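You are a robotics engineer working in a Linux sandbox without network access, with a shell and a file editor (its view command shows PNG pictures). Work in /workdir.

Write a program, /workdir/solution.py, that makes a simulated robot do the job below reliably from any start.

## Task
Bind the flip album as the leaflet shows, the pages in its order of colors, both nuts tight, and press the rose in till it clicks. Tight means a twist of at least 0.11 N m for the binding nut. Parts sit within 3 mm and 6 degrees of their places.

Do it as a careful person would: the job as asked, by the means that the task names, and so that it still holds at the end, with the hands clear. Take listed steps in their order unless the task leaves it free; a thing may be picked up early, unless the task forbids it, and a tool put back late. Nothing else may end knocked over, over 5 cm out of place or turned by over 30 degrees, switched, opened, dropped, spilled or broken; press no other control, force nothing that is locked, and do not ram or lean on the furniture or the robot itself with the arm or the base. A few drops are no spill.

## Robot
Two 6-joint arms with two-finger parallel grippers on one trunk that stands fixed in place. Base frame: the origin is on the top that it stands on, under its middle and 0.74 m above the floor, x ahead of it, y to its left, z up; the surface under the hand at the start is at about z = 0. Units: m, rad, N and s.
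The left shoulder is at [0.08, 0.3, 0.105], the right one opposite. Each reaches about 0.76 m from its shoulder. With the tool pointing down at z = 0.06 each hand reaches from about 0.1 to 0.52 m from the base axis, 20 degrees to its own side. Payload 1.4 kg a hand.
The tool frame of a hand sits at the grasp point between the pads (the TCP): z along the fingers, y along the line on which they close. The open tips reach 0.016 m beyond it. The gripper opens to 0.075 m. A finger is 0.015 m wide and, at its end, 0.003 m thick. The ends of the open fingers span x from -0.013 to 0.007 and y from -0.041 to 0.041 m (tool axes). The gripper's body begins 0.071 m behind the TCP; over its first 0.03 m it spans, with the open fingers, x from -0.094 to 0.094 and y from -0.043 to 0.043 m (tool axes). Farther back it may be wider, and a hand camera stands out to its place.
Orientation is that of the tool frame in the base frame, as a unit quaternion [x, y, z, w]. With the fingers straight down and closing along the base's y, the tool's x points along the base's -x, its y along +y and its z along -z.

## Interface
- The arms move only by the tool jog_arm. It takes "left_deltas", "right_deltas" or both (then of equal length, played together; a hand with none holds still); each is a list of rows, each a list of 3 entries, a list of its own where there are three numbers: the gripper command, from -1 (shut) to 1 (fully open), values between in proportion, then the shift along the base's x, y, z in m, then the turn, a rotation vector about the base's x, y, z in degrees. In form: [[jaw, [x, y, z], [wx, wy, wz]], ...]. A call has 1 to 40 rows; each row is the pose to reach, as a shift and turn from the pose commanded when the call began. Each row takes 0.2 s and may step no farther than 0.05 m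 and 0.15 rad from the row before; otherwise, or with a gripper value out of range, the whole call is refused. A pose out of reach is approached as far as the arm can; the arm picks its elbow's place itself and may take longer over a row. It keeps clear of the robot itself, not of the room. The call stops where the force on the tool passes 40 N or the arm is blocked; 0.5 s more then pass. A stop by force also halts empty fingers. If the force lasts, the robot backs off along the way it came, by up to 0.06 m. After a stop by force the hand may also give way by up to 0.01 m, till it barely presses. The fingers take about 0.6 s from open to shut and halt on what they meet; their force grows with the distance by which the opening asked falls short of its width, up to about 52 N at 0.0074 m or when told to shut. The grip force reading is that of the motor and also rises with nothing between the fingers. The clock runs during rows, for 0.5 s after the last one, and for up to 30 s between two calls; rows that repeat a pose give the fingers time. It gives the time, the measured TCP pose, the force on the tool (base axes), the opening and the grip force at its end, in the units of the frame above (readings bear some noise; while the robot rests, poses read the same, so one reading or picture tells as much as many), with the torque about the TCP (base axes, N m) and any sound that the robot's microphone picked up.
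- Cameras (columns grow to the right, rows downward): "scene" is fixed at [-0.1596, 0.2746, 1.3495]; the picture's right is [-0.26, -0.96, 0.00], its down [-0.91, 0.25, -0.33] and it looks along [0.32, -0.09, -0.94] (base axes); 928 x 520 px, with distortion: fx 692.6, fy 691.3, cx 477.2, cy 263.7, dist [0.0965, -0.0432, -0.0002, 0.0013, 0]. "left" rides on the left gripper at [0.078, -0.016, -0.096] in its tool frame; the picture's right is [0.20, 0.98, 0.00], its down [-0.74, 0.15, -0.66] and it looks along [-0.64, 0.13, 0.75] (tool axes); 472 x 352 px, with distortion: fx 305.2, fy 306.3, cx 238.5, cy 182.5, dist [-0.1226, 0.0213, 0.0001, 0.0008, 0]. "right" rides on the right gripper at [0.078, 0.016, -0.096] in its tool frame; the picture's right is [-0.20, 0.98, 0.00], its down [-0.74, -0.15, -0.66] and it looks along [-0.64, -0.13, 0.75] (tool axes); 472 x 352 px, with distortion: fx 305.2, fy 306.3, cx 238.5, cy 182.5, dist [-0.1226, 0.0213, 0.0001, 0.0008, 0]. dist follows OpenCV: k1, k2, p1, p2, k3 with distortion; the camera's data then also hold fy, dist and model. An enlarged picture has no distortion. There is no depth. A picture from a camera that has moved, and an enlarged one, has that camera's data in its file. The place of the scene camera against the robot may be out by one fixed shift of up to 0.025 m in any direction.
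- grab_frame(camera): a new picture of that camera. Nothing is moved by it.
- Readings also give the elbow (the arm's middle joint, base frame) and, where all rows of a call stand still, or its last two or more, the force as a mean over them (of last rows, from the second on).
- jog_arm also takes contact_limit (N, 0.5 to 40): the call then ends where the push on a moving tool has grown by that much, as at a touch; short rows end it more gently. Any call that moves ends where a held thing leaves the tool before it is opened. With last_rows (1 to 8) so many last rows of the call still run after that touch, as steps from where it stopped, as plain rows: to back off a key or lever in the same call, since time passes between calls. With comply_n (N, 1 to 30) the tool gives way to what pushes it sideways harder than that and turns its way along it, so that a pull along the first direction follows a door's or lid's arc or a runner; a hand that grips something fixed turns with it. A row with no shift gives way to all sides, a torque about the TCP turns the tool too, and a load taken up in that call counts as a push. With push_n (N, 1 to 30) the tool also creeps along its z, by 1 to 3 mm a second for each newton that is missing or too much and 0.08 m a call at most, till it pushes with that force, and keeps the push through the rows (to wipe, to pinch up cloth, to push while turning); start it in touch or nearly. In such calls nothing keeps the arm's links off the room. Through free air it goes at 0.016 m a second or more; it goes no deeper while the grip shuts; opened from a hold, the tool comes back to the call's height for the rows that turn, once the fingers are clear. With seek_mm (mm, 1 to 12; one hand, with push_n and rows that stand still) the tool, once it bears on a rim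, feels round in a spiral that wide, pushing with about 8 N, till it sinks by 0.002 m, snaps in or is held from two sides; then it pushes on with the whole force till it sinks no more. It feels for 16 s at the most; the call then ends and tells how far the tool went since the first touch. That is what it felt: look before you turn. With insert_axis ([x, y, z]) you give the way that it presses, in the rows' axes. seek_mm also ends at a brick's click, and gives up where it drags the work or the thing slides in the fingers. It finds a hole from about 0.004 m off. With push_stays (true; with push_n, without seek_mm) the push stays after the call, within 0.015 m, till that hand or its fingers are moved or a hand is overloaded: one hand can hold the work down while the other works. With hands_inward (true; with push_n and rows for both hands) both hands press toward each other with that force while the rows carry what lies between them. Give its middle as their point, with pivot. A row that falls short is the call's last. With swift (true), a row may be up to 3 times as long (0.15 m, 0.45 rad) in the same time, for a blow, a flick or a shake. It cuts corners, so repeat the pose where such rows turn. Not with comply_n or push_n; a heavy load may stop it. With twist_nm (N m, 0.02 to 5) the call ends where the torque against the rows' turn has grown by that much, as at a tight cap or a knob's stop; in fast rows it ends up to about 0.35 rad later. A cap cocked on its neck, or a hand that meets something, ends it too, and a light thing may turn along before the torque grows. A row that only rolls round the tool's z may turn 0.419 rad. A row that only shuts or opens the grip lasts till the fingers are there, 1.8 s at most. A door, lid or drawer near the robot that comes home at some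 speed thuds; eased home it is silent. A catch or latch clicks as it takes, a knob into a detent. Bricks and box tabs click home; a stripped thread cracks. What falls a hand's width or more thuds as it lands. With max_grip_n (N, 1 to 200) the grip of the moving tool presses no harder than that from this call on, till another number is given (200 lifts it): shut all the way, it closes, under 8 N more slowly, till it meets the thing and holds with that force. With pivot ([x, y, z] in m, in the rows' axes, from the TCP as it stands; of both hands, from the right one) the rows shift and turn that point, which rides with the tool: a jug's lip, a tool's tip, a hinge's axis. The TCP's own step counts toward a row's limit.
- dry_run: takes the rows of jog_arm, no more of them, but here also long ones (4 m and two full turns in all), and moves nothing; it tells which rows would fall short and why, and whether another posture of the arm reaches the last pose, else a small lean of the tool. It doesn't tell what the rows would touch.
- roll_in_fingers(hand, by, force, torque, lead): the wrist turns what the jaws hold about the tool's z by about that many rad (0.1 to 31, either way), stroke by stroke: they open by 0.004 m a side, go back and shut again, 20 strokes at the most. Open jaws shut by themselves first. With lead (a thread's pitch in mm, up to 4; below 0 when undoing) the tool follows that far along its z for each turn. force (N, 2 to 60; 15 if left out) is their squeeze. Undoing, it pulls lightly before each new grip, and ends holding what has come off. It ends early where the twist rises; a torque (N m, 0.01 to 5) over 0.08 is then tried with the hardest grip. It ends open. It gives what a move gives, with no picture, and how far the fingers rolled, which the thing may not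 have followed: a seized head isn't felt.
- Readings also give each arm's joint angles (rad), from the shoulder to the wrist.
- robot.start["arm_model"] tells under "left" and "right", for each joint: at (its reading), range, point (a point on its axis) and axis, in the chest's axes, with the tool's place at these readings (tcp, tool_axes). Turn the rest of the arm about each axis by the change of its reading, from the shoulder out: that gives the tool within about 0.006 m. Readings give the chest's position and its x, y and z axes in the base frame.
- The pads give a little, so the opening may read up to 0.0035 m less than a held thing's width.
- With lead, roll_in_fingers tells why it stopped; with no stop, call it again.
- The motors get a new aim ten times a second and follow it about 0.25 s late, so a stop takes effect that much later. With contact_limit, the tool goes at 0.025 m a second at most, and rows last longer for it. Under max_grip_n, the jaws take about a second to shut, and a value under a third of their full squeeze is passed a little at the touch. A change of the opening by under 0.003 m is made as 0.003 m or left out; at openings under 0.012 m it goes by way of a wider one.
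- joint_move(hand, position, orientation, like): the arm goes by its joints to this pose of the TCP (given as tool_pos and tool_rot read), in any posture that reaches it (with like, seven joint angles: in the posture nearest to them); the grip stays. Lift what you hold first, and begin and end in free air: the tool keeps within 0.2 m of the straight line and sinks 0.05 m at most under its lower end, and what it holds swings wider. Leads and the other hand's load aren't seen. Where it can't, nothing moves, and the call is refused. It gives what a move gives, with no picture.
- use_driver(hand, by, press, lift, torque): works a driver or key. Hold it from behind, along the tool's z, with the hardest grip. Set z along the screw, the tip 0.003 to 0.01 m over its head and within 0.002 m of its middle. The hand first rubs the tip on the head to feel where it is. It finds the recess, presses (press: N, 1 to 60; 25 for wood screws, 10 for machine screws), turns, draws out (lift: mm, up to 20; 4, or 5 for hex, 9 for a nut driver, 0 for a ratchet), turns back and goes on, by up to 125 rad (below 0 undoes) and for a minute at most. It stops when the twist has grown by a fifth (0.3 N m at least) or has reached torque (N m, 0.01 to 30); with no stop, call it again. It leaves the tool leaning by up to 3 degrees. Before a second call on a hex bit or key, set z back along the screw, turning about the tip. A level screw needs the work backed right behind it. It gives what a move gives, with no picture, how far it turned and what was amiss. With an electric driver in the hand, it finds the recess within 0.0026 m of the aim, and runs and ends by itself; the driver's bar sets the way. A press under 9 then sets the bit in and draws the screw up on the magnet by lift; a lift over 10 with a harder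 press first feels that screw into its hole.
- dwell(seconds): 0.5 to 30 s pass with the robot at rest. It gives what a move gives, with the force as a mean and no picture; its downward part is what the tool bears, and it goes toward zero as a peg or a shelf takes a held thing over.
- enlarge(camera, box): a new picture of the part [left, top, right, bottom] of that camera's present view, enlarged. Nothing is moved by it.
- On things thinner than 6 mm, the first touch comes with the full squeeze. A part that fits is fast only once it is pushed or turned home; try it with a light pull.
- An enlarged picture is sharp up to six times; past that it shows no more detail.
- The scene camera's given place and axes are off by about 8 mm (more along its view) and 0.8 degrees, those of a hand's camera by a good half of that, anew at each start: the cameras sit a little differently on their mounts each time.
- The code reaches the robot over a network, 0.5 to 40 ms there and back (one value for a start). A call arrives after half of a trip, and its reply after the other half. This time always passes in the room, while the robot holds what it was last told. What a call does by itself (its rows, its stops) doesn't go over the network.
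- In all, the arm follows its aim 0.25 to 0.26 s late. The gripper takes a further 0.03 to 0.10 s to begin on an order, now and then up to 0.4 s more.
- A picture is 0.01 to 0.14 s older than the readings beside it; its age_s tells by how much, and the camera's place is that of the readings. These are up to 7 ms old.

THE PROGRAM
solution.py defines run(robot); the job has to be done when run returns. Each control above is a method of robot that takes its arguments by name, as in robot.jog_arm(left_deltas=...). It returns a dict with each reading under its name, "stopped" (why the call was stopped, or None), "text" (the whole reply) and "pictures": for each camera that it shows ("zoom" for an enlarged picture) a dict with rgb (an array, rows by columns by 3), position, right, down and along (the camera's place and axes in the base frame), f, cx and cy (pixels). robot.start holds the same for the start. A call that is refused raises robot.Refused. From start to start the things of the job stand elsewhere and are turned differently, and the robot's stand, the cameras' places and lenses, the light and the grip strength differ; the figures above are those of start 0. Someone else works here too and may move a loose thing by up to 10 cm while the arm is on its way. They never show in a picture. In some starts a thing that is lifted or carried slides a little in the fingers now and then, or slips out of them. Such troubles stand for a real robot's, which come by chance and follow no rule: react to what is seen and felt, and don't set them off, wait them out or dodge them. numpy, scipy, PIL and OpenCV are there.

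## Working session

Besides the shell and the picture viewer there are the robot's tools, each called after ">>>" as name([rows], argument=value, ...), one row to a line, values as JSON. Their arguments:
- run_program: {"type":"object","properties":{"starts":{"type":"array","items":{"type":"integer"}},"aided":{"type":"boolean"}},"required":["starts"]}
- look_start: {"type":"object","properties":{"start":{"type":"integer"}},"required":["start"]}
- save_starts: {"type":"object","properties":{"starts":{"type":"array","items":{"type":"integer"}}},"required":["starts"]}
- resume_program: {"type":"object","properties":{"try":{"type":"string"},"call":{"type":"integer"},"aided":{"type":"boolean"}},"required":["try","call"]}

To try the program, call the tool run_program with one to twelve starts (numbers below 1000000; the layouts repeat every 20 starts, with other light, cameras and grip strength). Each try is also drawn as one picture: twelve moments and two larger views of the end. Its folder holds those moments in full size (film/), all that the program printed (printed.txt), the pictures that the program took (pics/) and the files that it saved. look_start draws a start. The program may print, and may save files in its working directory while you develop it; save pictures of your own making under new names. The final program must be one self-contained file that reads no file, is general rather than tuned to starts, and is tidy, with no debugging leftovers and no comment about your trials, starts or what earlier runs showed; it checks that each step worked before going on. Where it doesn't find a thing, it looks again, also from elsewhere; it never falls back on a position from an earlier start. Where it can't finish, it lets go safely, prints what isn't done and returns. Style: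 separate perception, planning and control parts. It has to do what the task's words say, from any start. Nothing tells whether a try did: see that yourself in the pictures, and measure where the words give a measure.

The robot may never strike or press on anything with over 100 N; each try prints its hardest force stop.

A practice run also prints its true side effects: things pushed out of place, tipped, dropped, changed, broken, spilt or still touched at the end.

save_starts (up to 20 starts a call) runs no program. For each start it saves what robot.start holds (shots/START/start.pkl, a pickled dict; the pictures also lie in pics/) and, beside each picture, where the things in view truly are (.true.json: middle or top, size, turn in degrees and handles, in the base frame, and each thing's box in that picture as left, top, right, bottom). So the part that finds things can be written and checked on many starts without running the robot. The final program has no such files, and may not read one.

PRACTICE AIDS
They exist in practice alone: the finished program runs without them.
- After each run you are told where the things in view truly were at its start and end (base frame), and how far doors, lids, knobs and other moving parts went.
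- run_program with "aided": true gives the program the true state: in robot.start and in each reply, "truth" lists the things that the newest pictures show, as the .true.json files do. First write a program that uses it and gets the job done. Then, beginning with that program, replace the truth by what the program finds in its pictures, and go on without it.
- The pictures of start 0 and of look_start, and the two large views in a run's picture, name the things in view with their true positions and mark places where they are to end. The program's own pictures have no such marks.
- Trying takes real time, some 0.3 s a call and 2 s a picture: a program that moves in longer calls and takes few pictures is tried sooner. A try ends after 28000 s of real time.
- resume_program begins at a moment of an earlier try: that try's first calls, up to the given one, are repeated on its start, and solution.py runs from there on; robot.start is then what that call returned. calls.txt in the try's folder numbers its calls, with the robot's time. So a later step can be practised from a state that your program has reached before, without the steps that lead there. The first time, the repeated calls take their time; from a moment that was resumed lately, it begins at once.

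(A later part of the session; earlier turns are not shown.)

View /workdir/v/a.png

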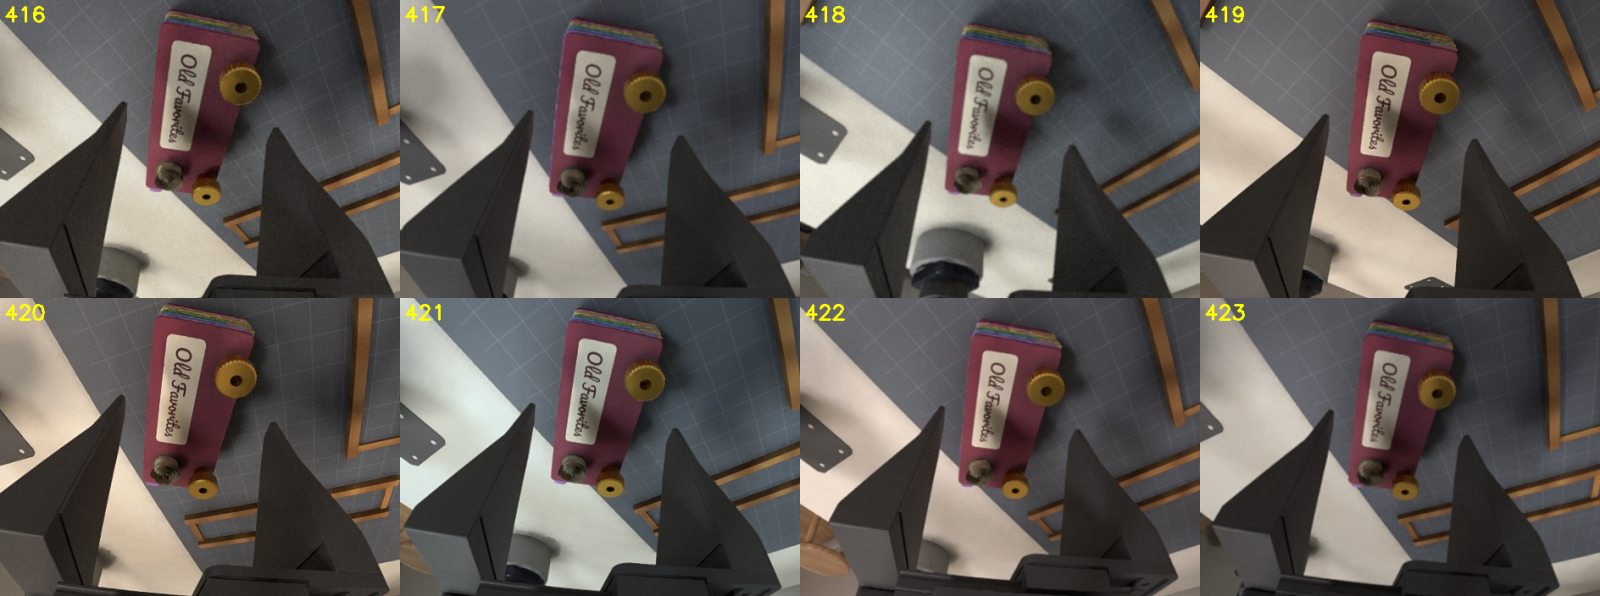

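View /workdir/v/s416.png

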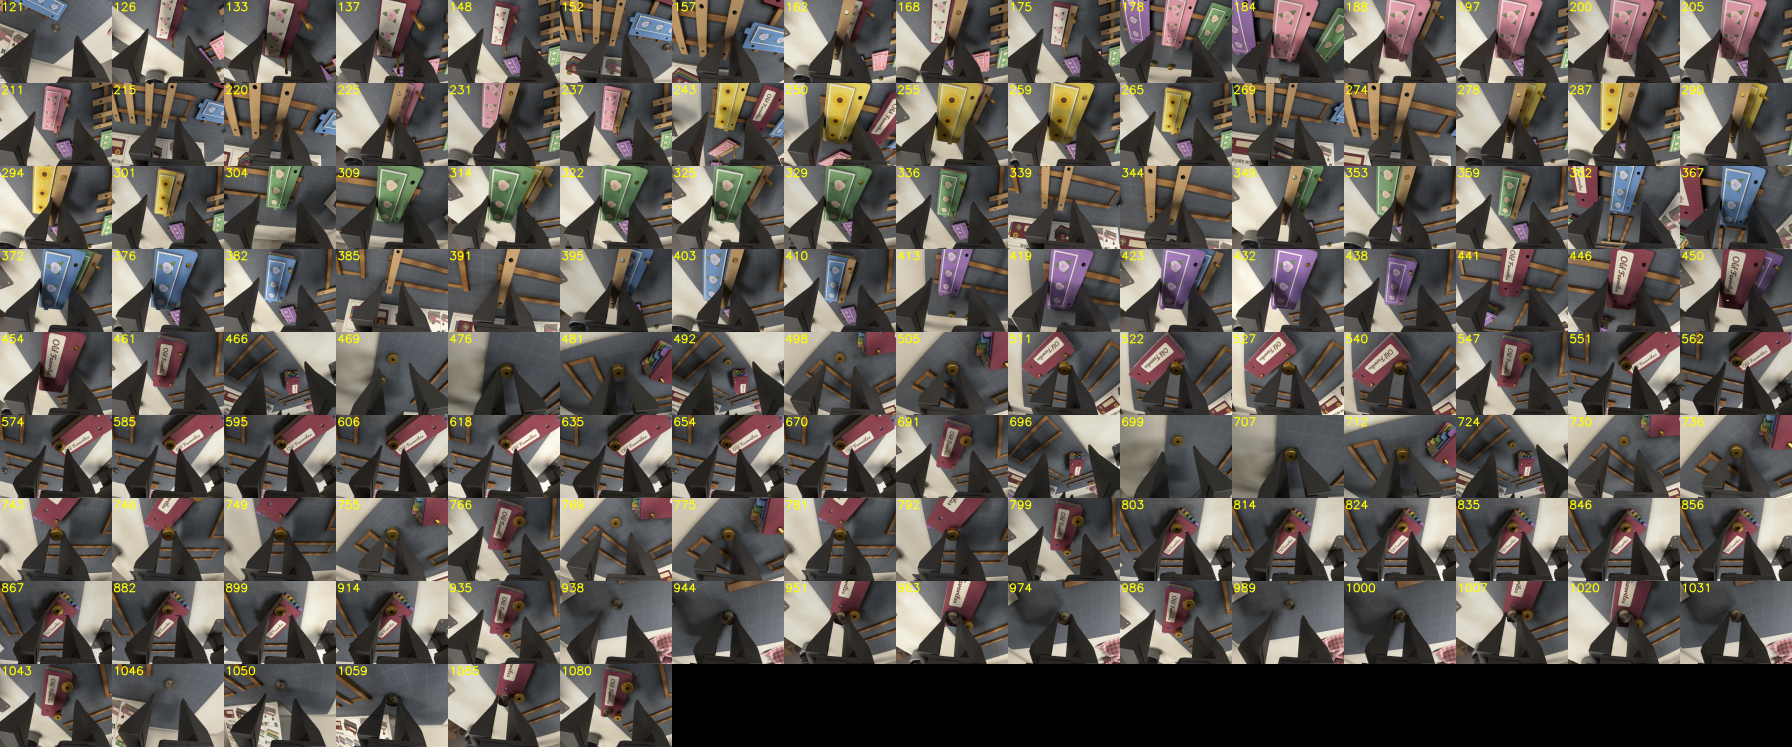

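View /workdir/v/s417.png

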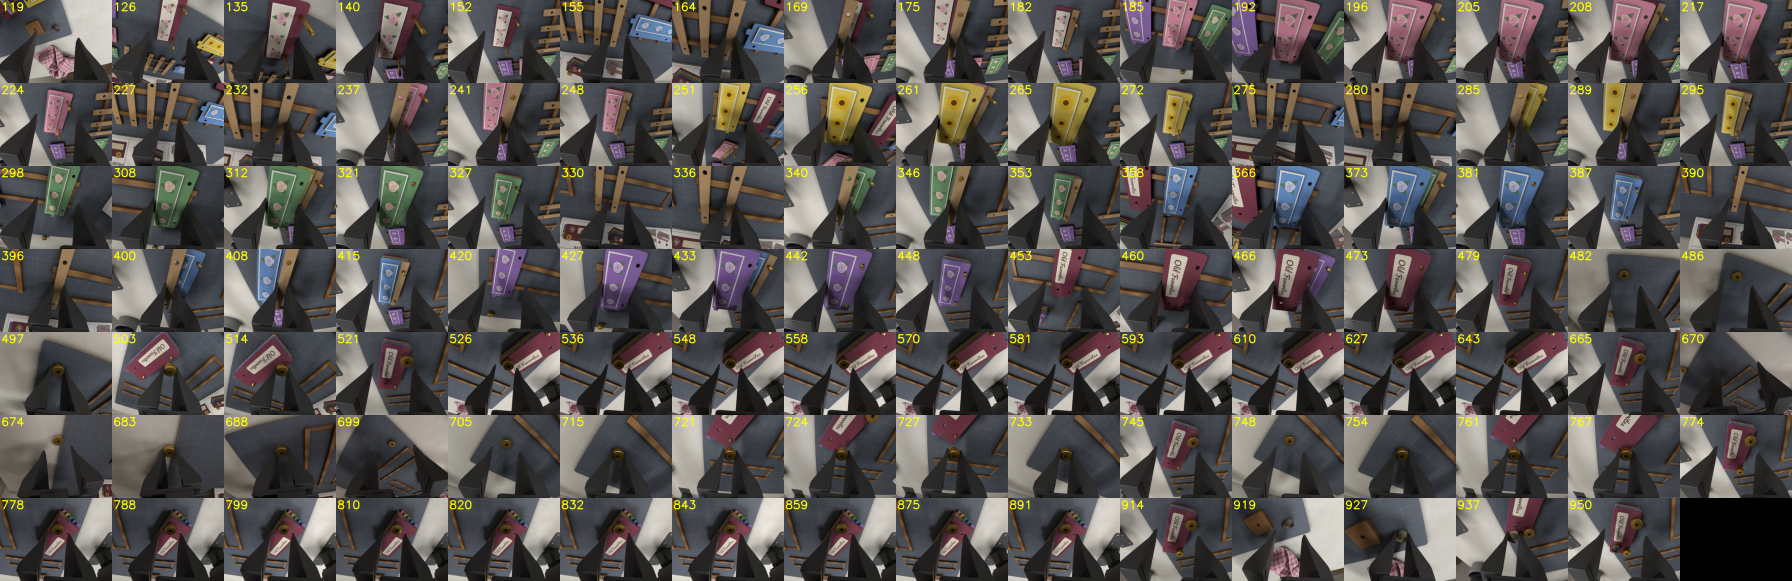

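View /workdir/v/s418.png

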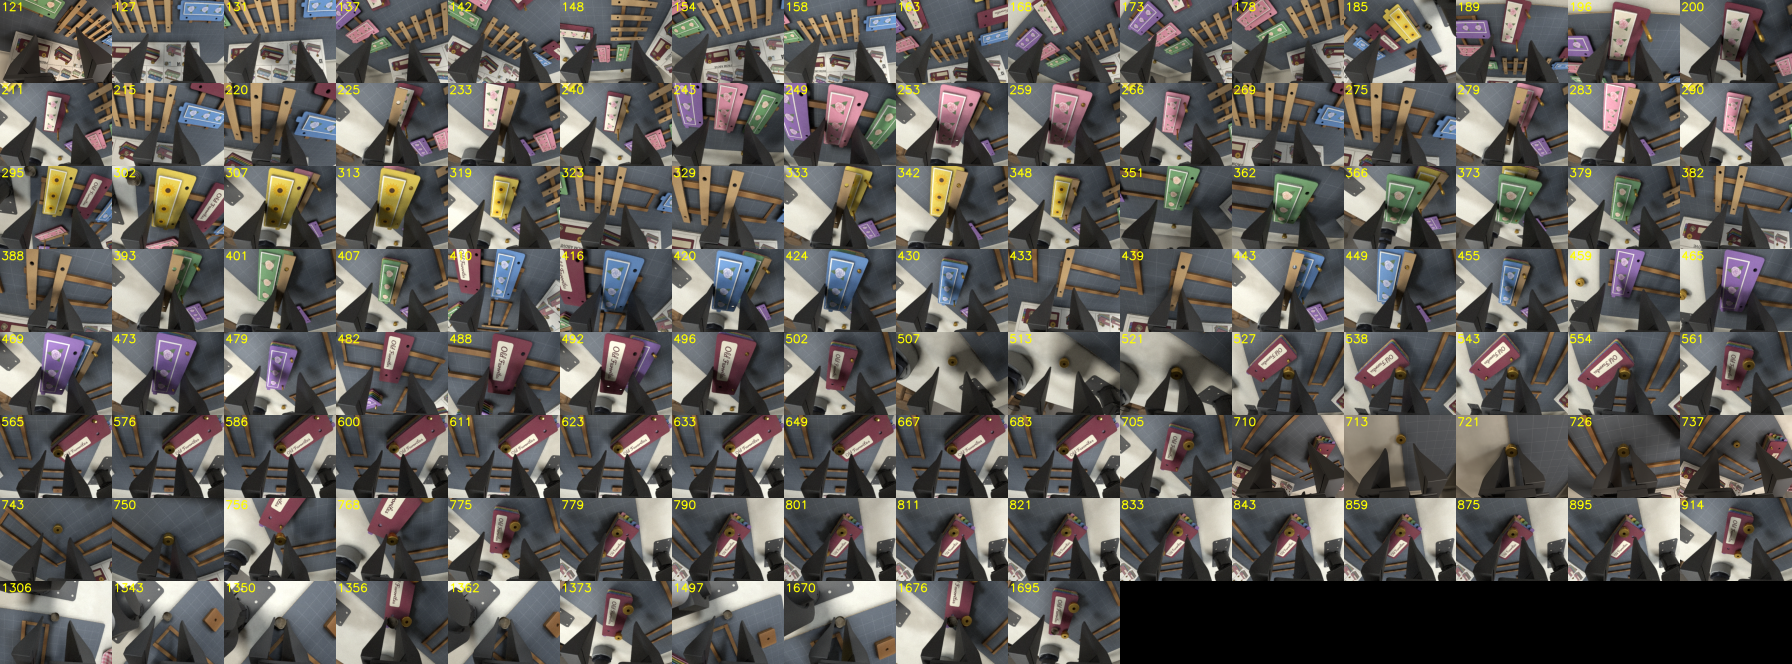

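View /workdir/v/s419.png

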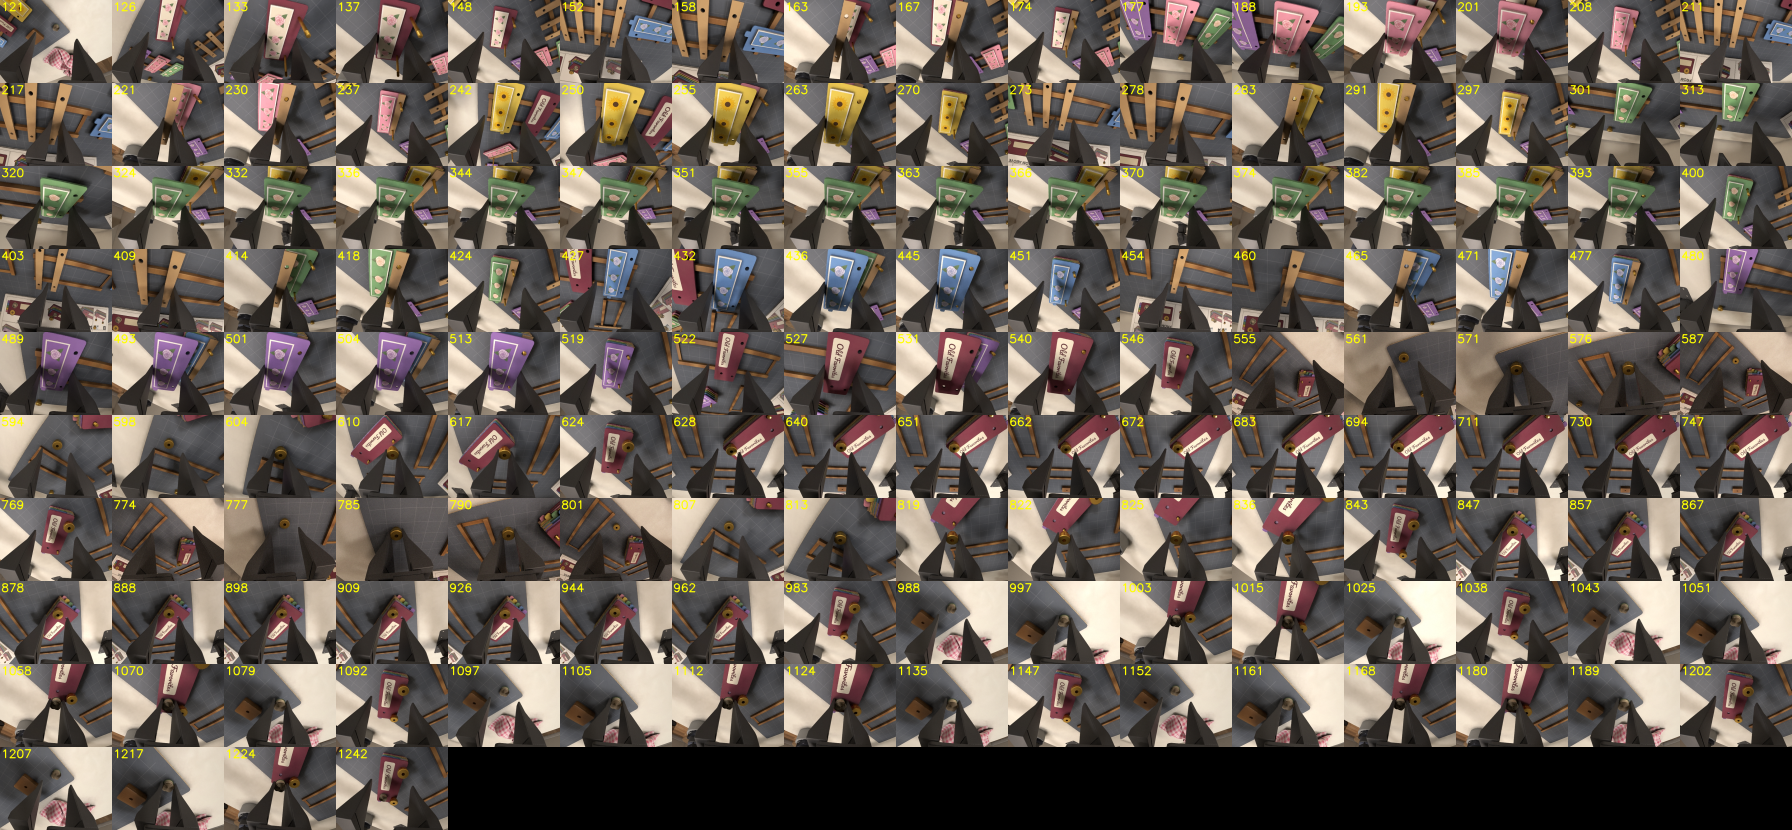

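View /workdir/v/s420.png

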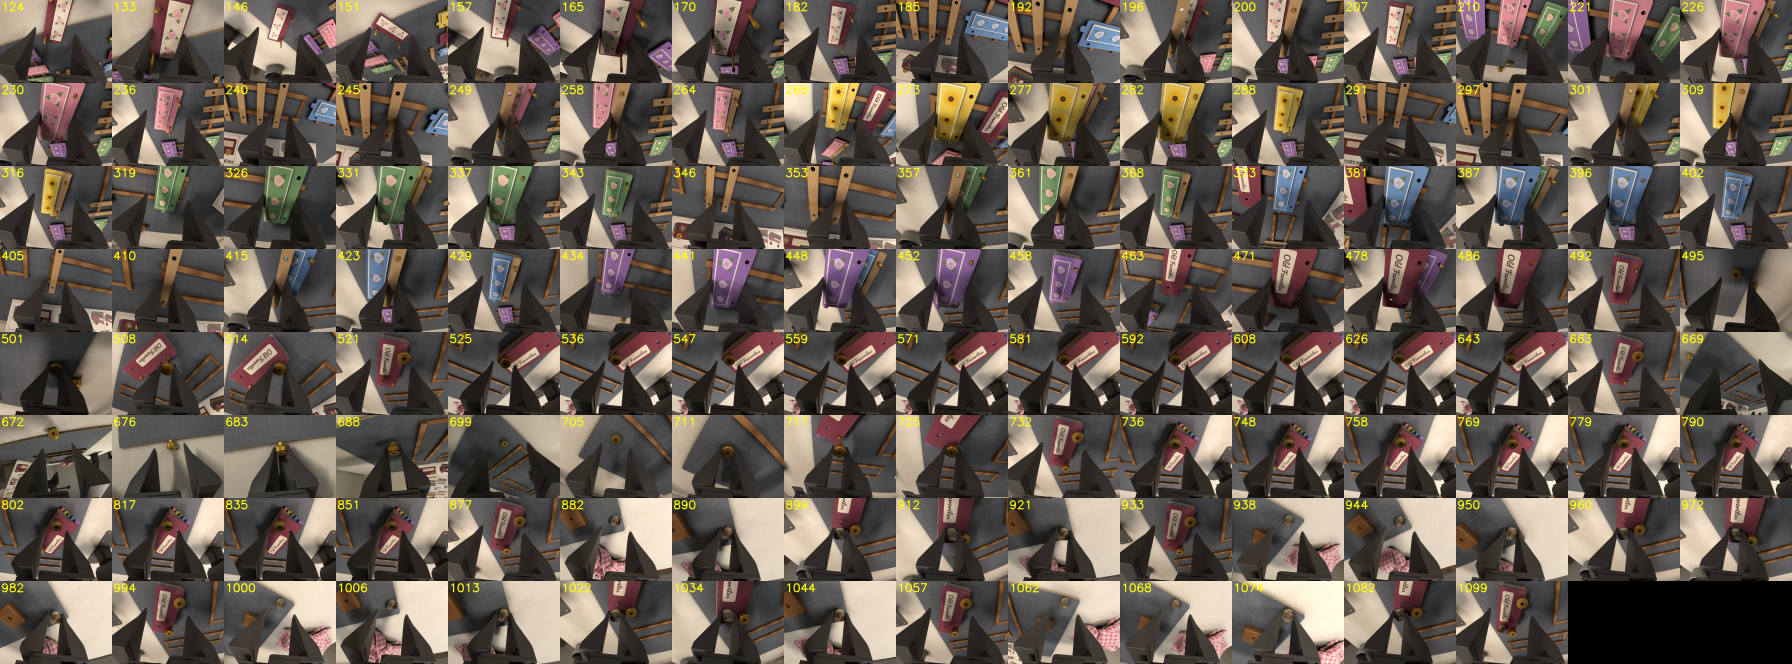

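View /workdir/v/s421.png

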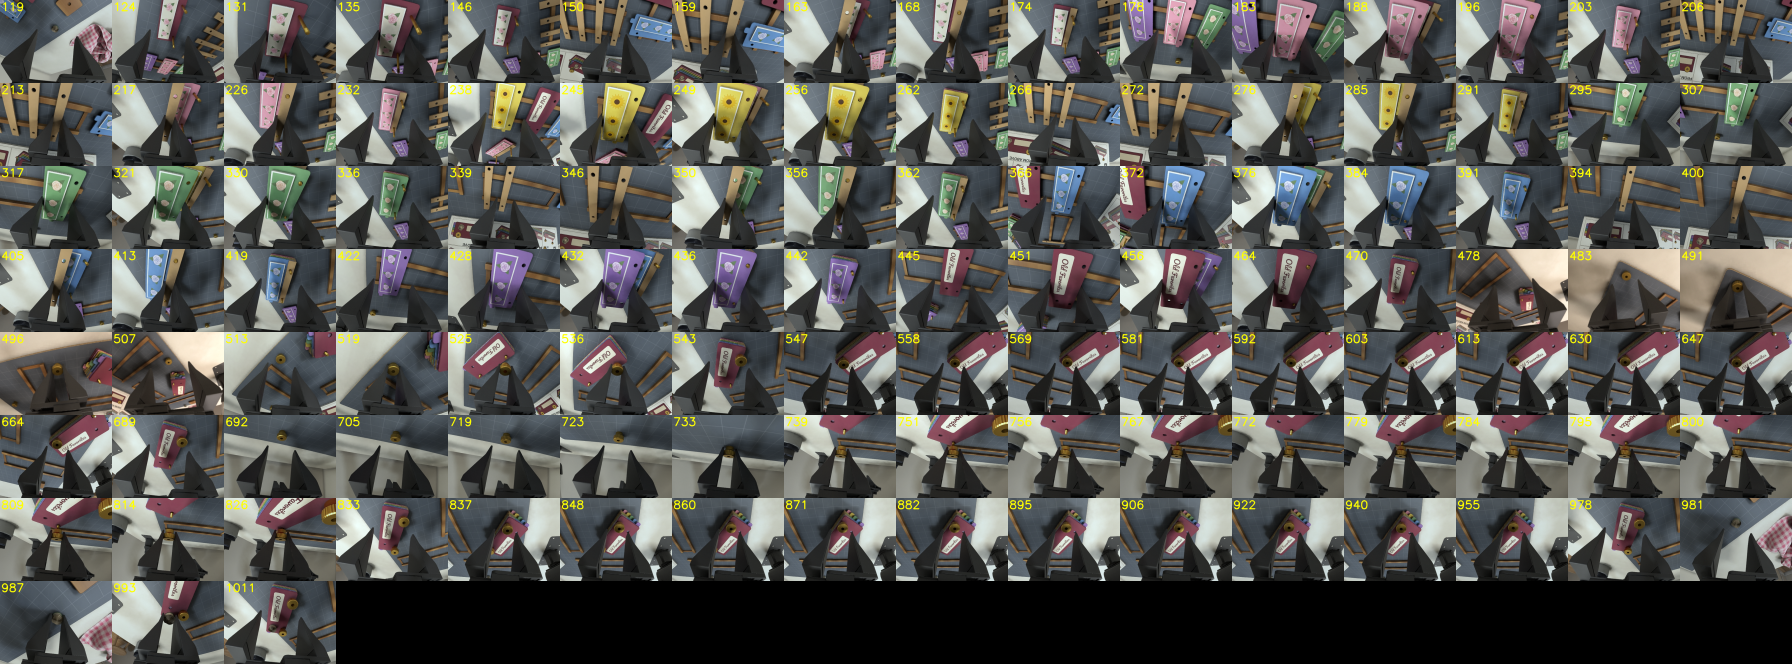

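View /workdir/v/s422.png

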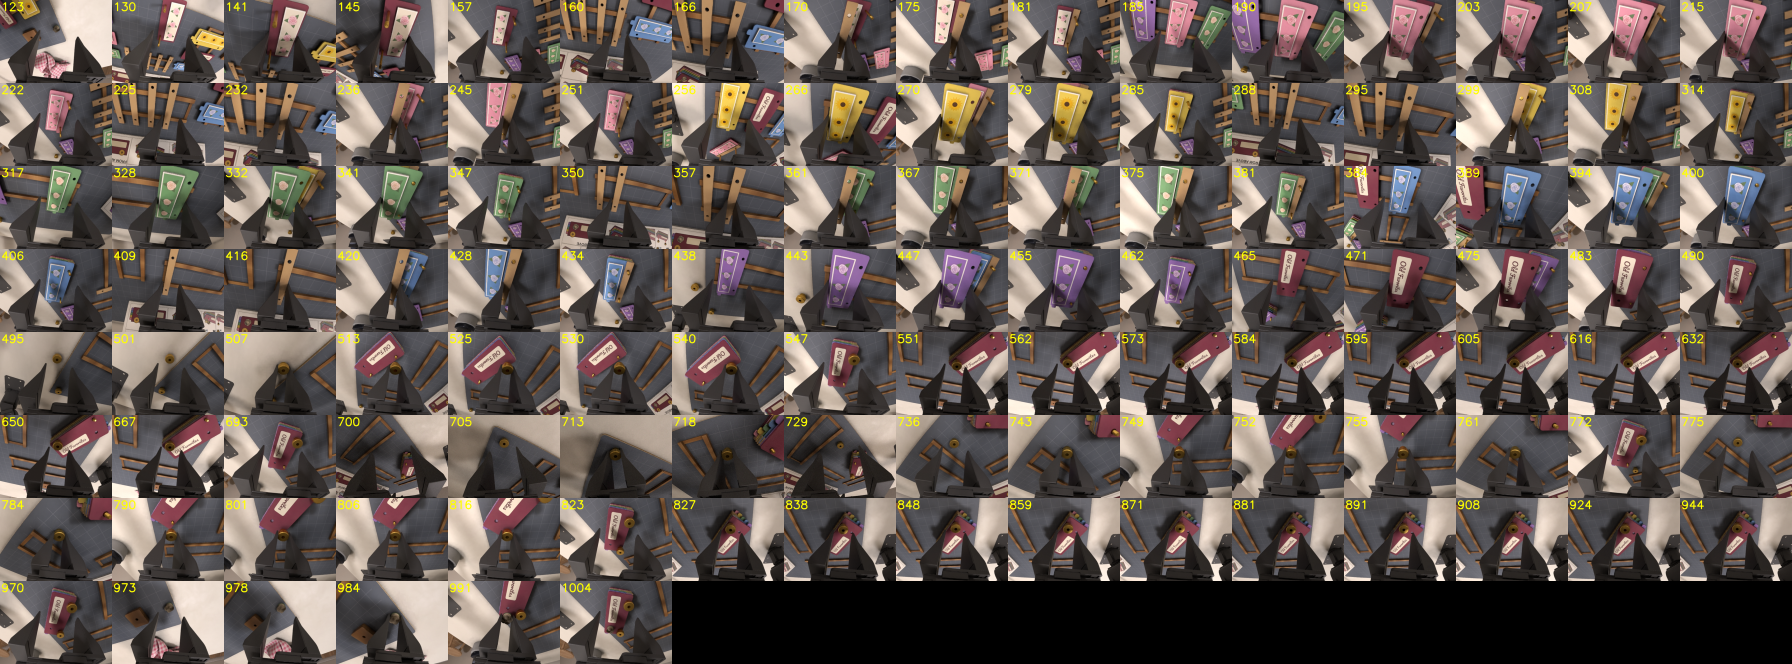

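View /workdir/v/s423.png

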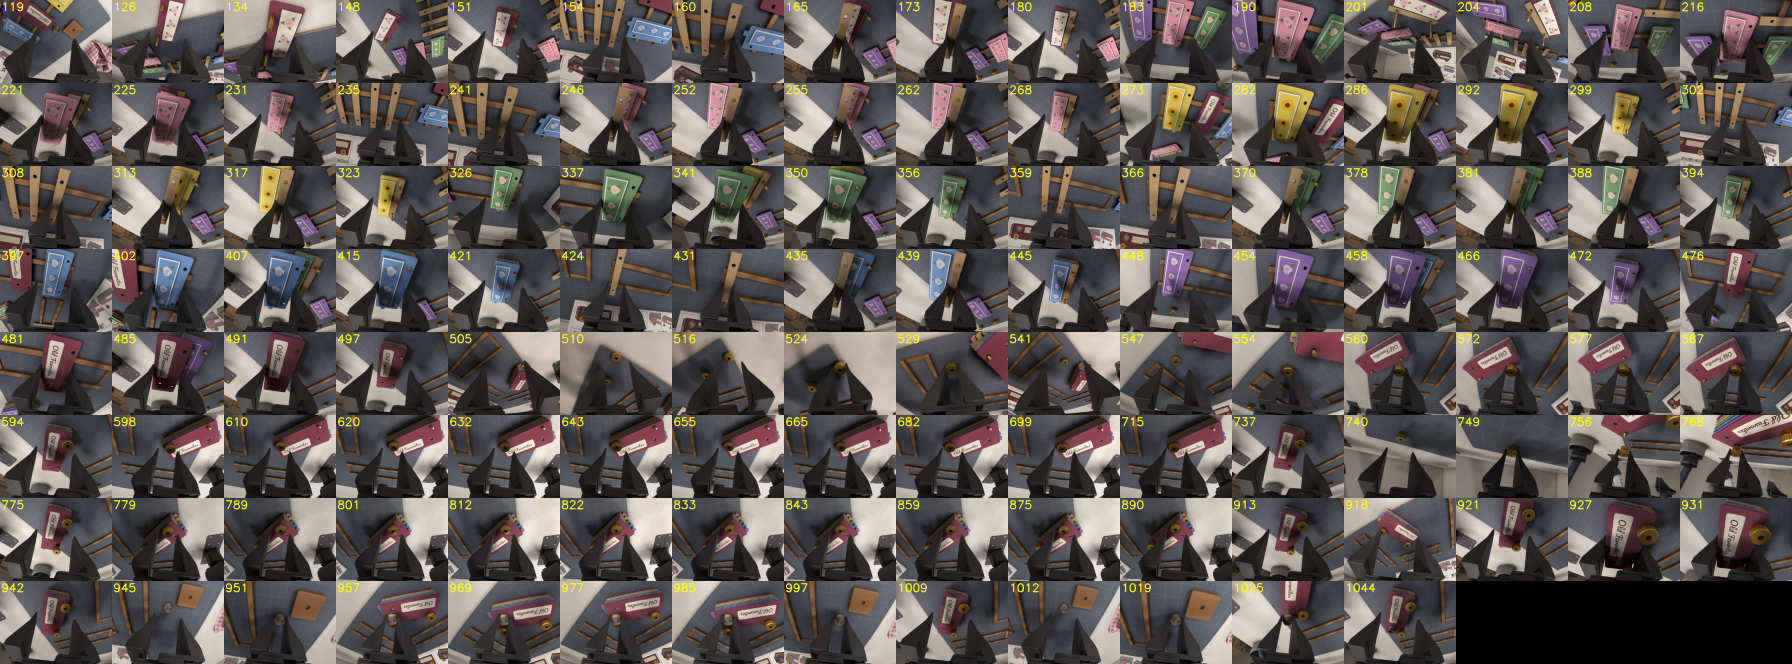

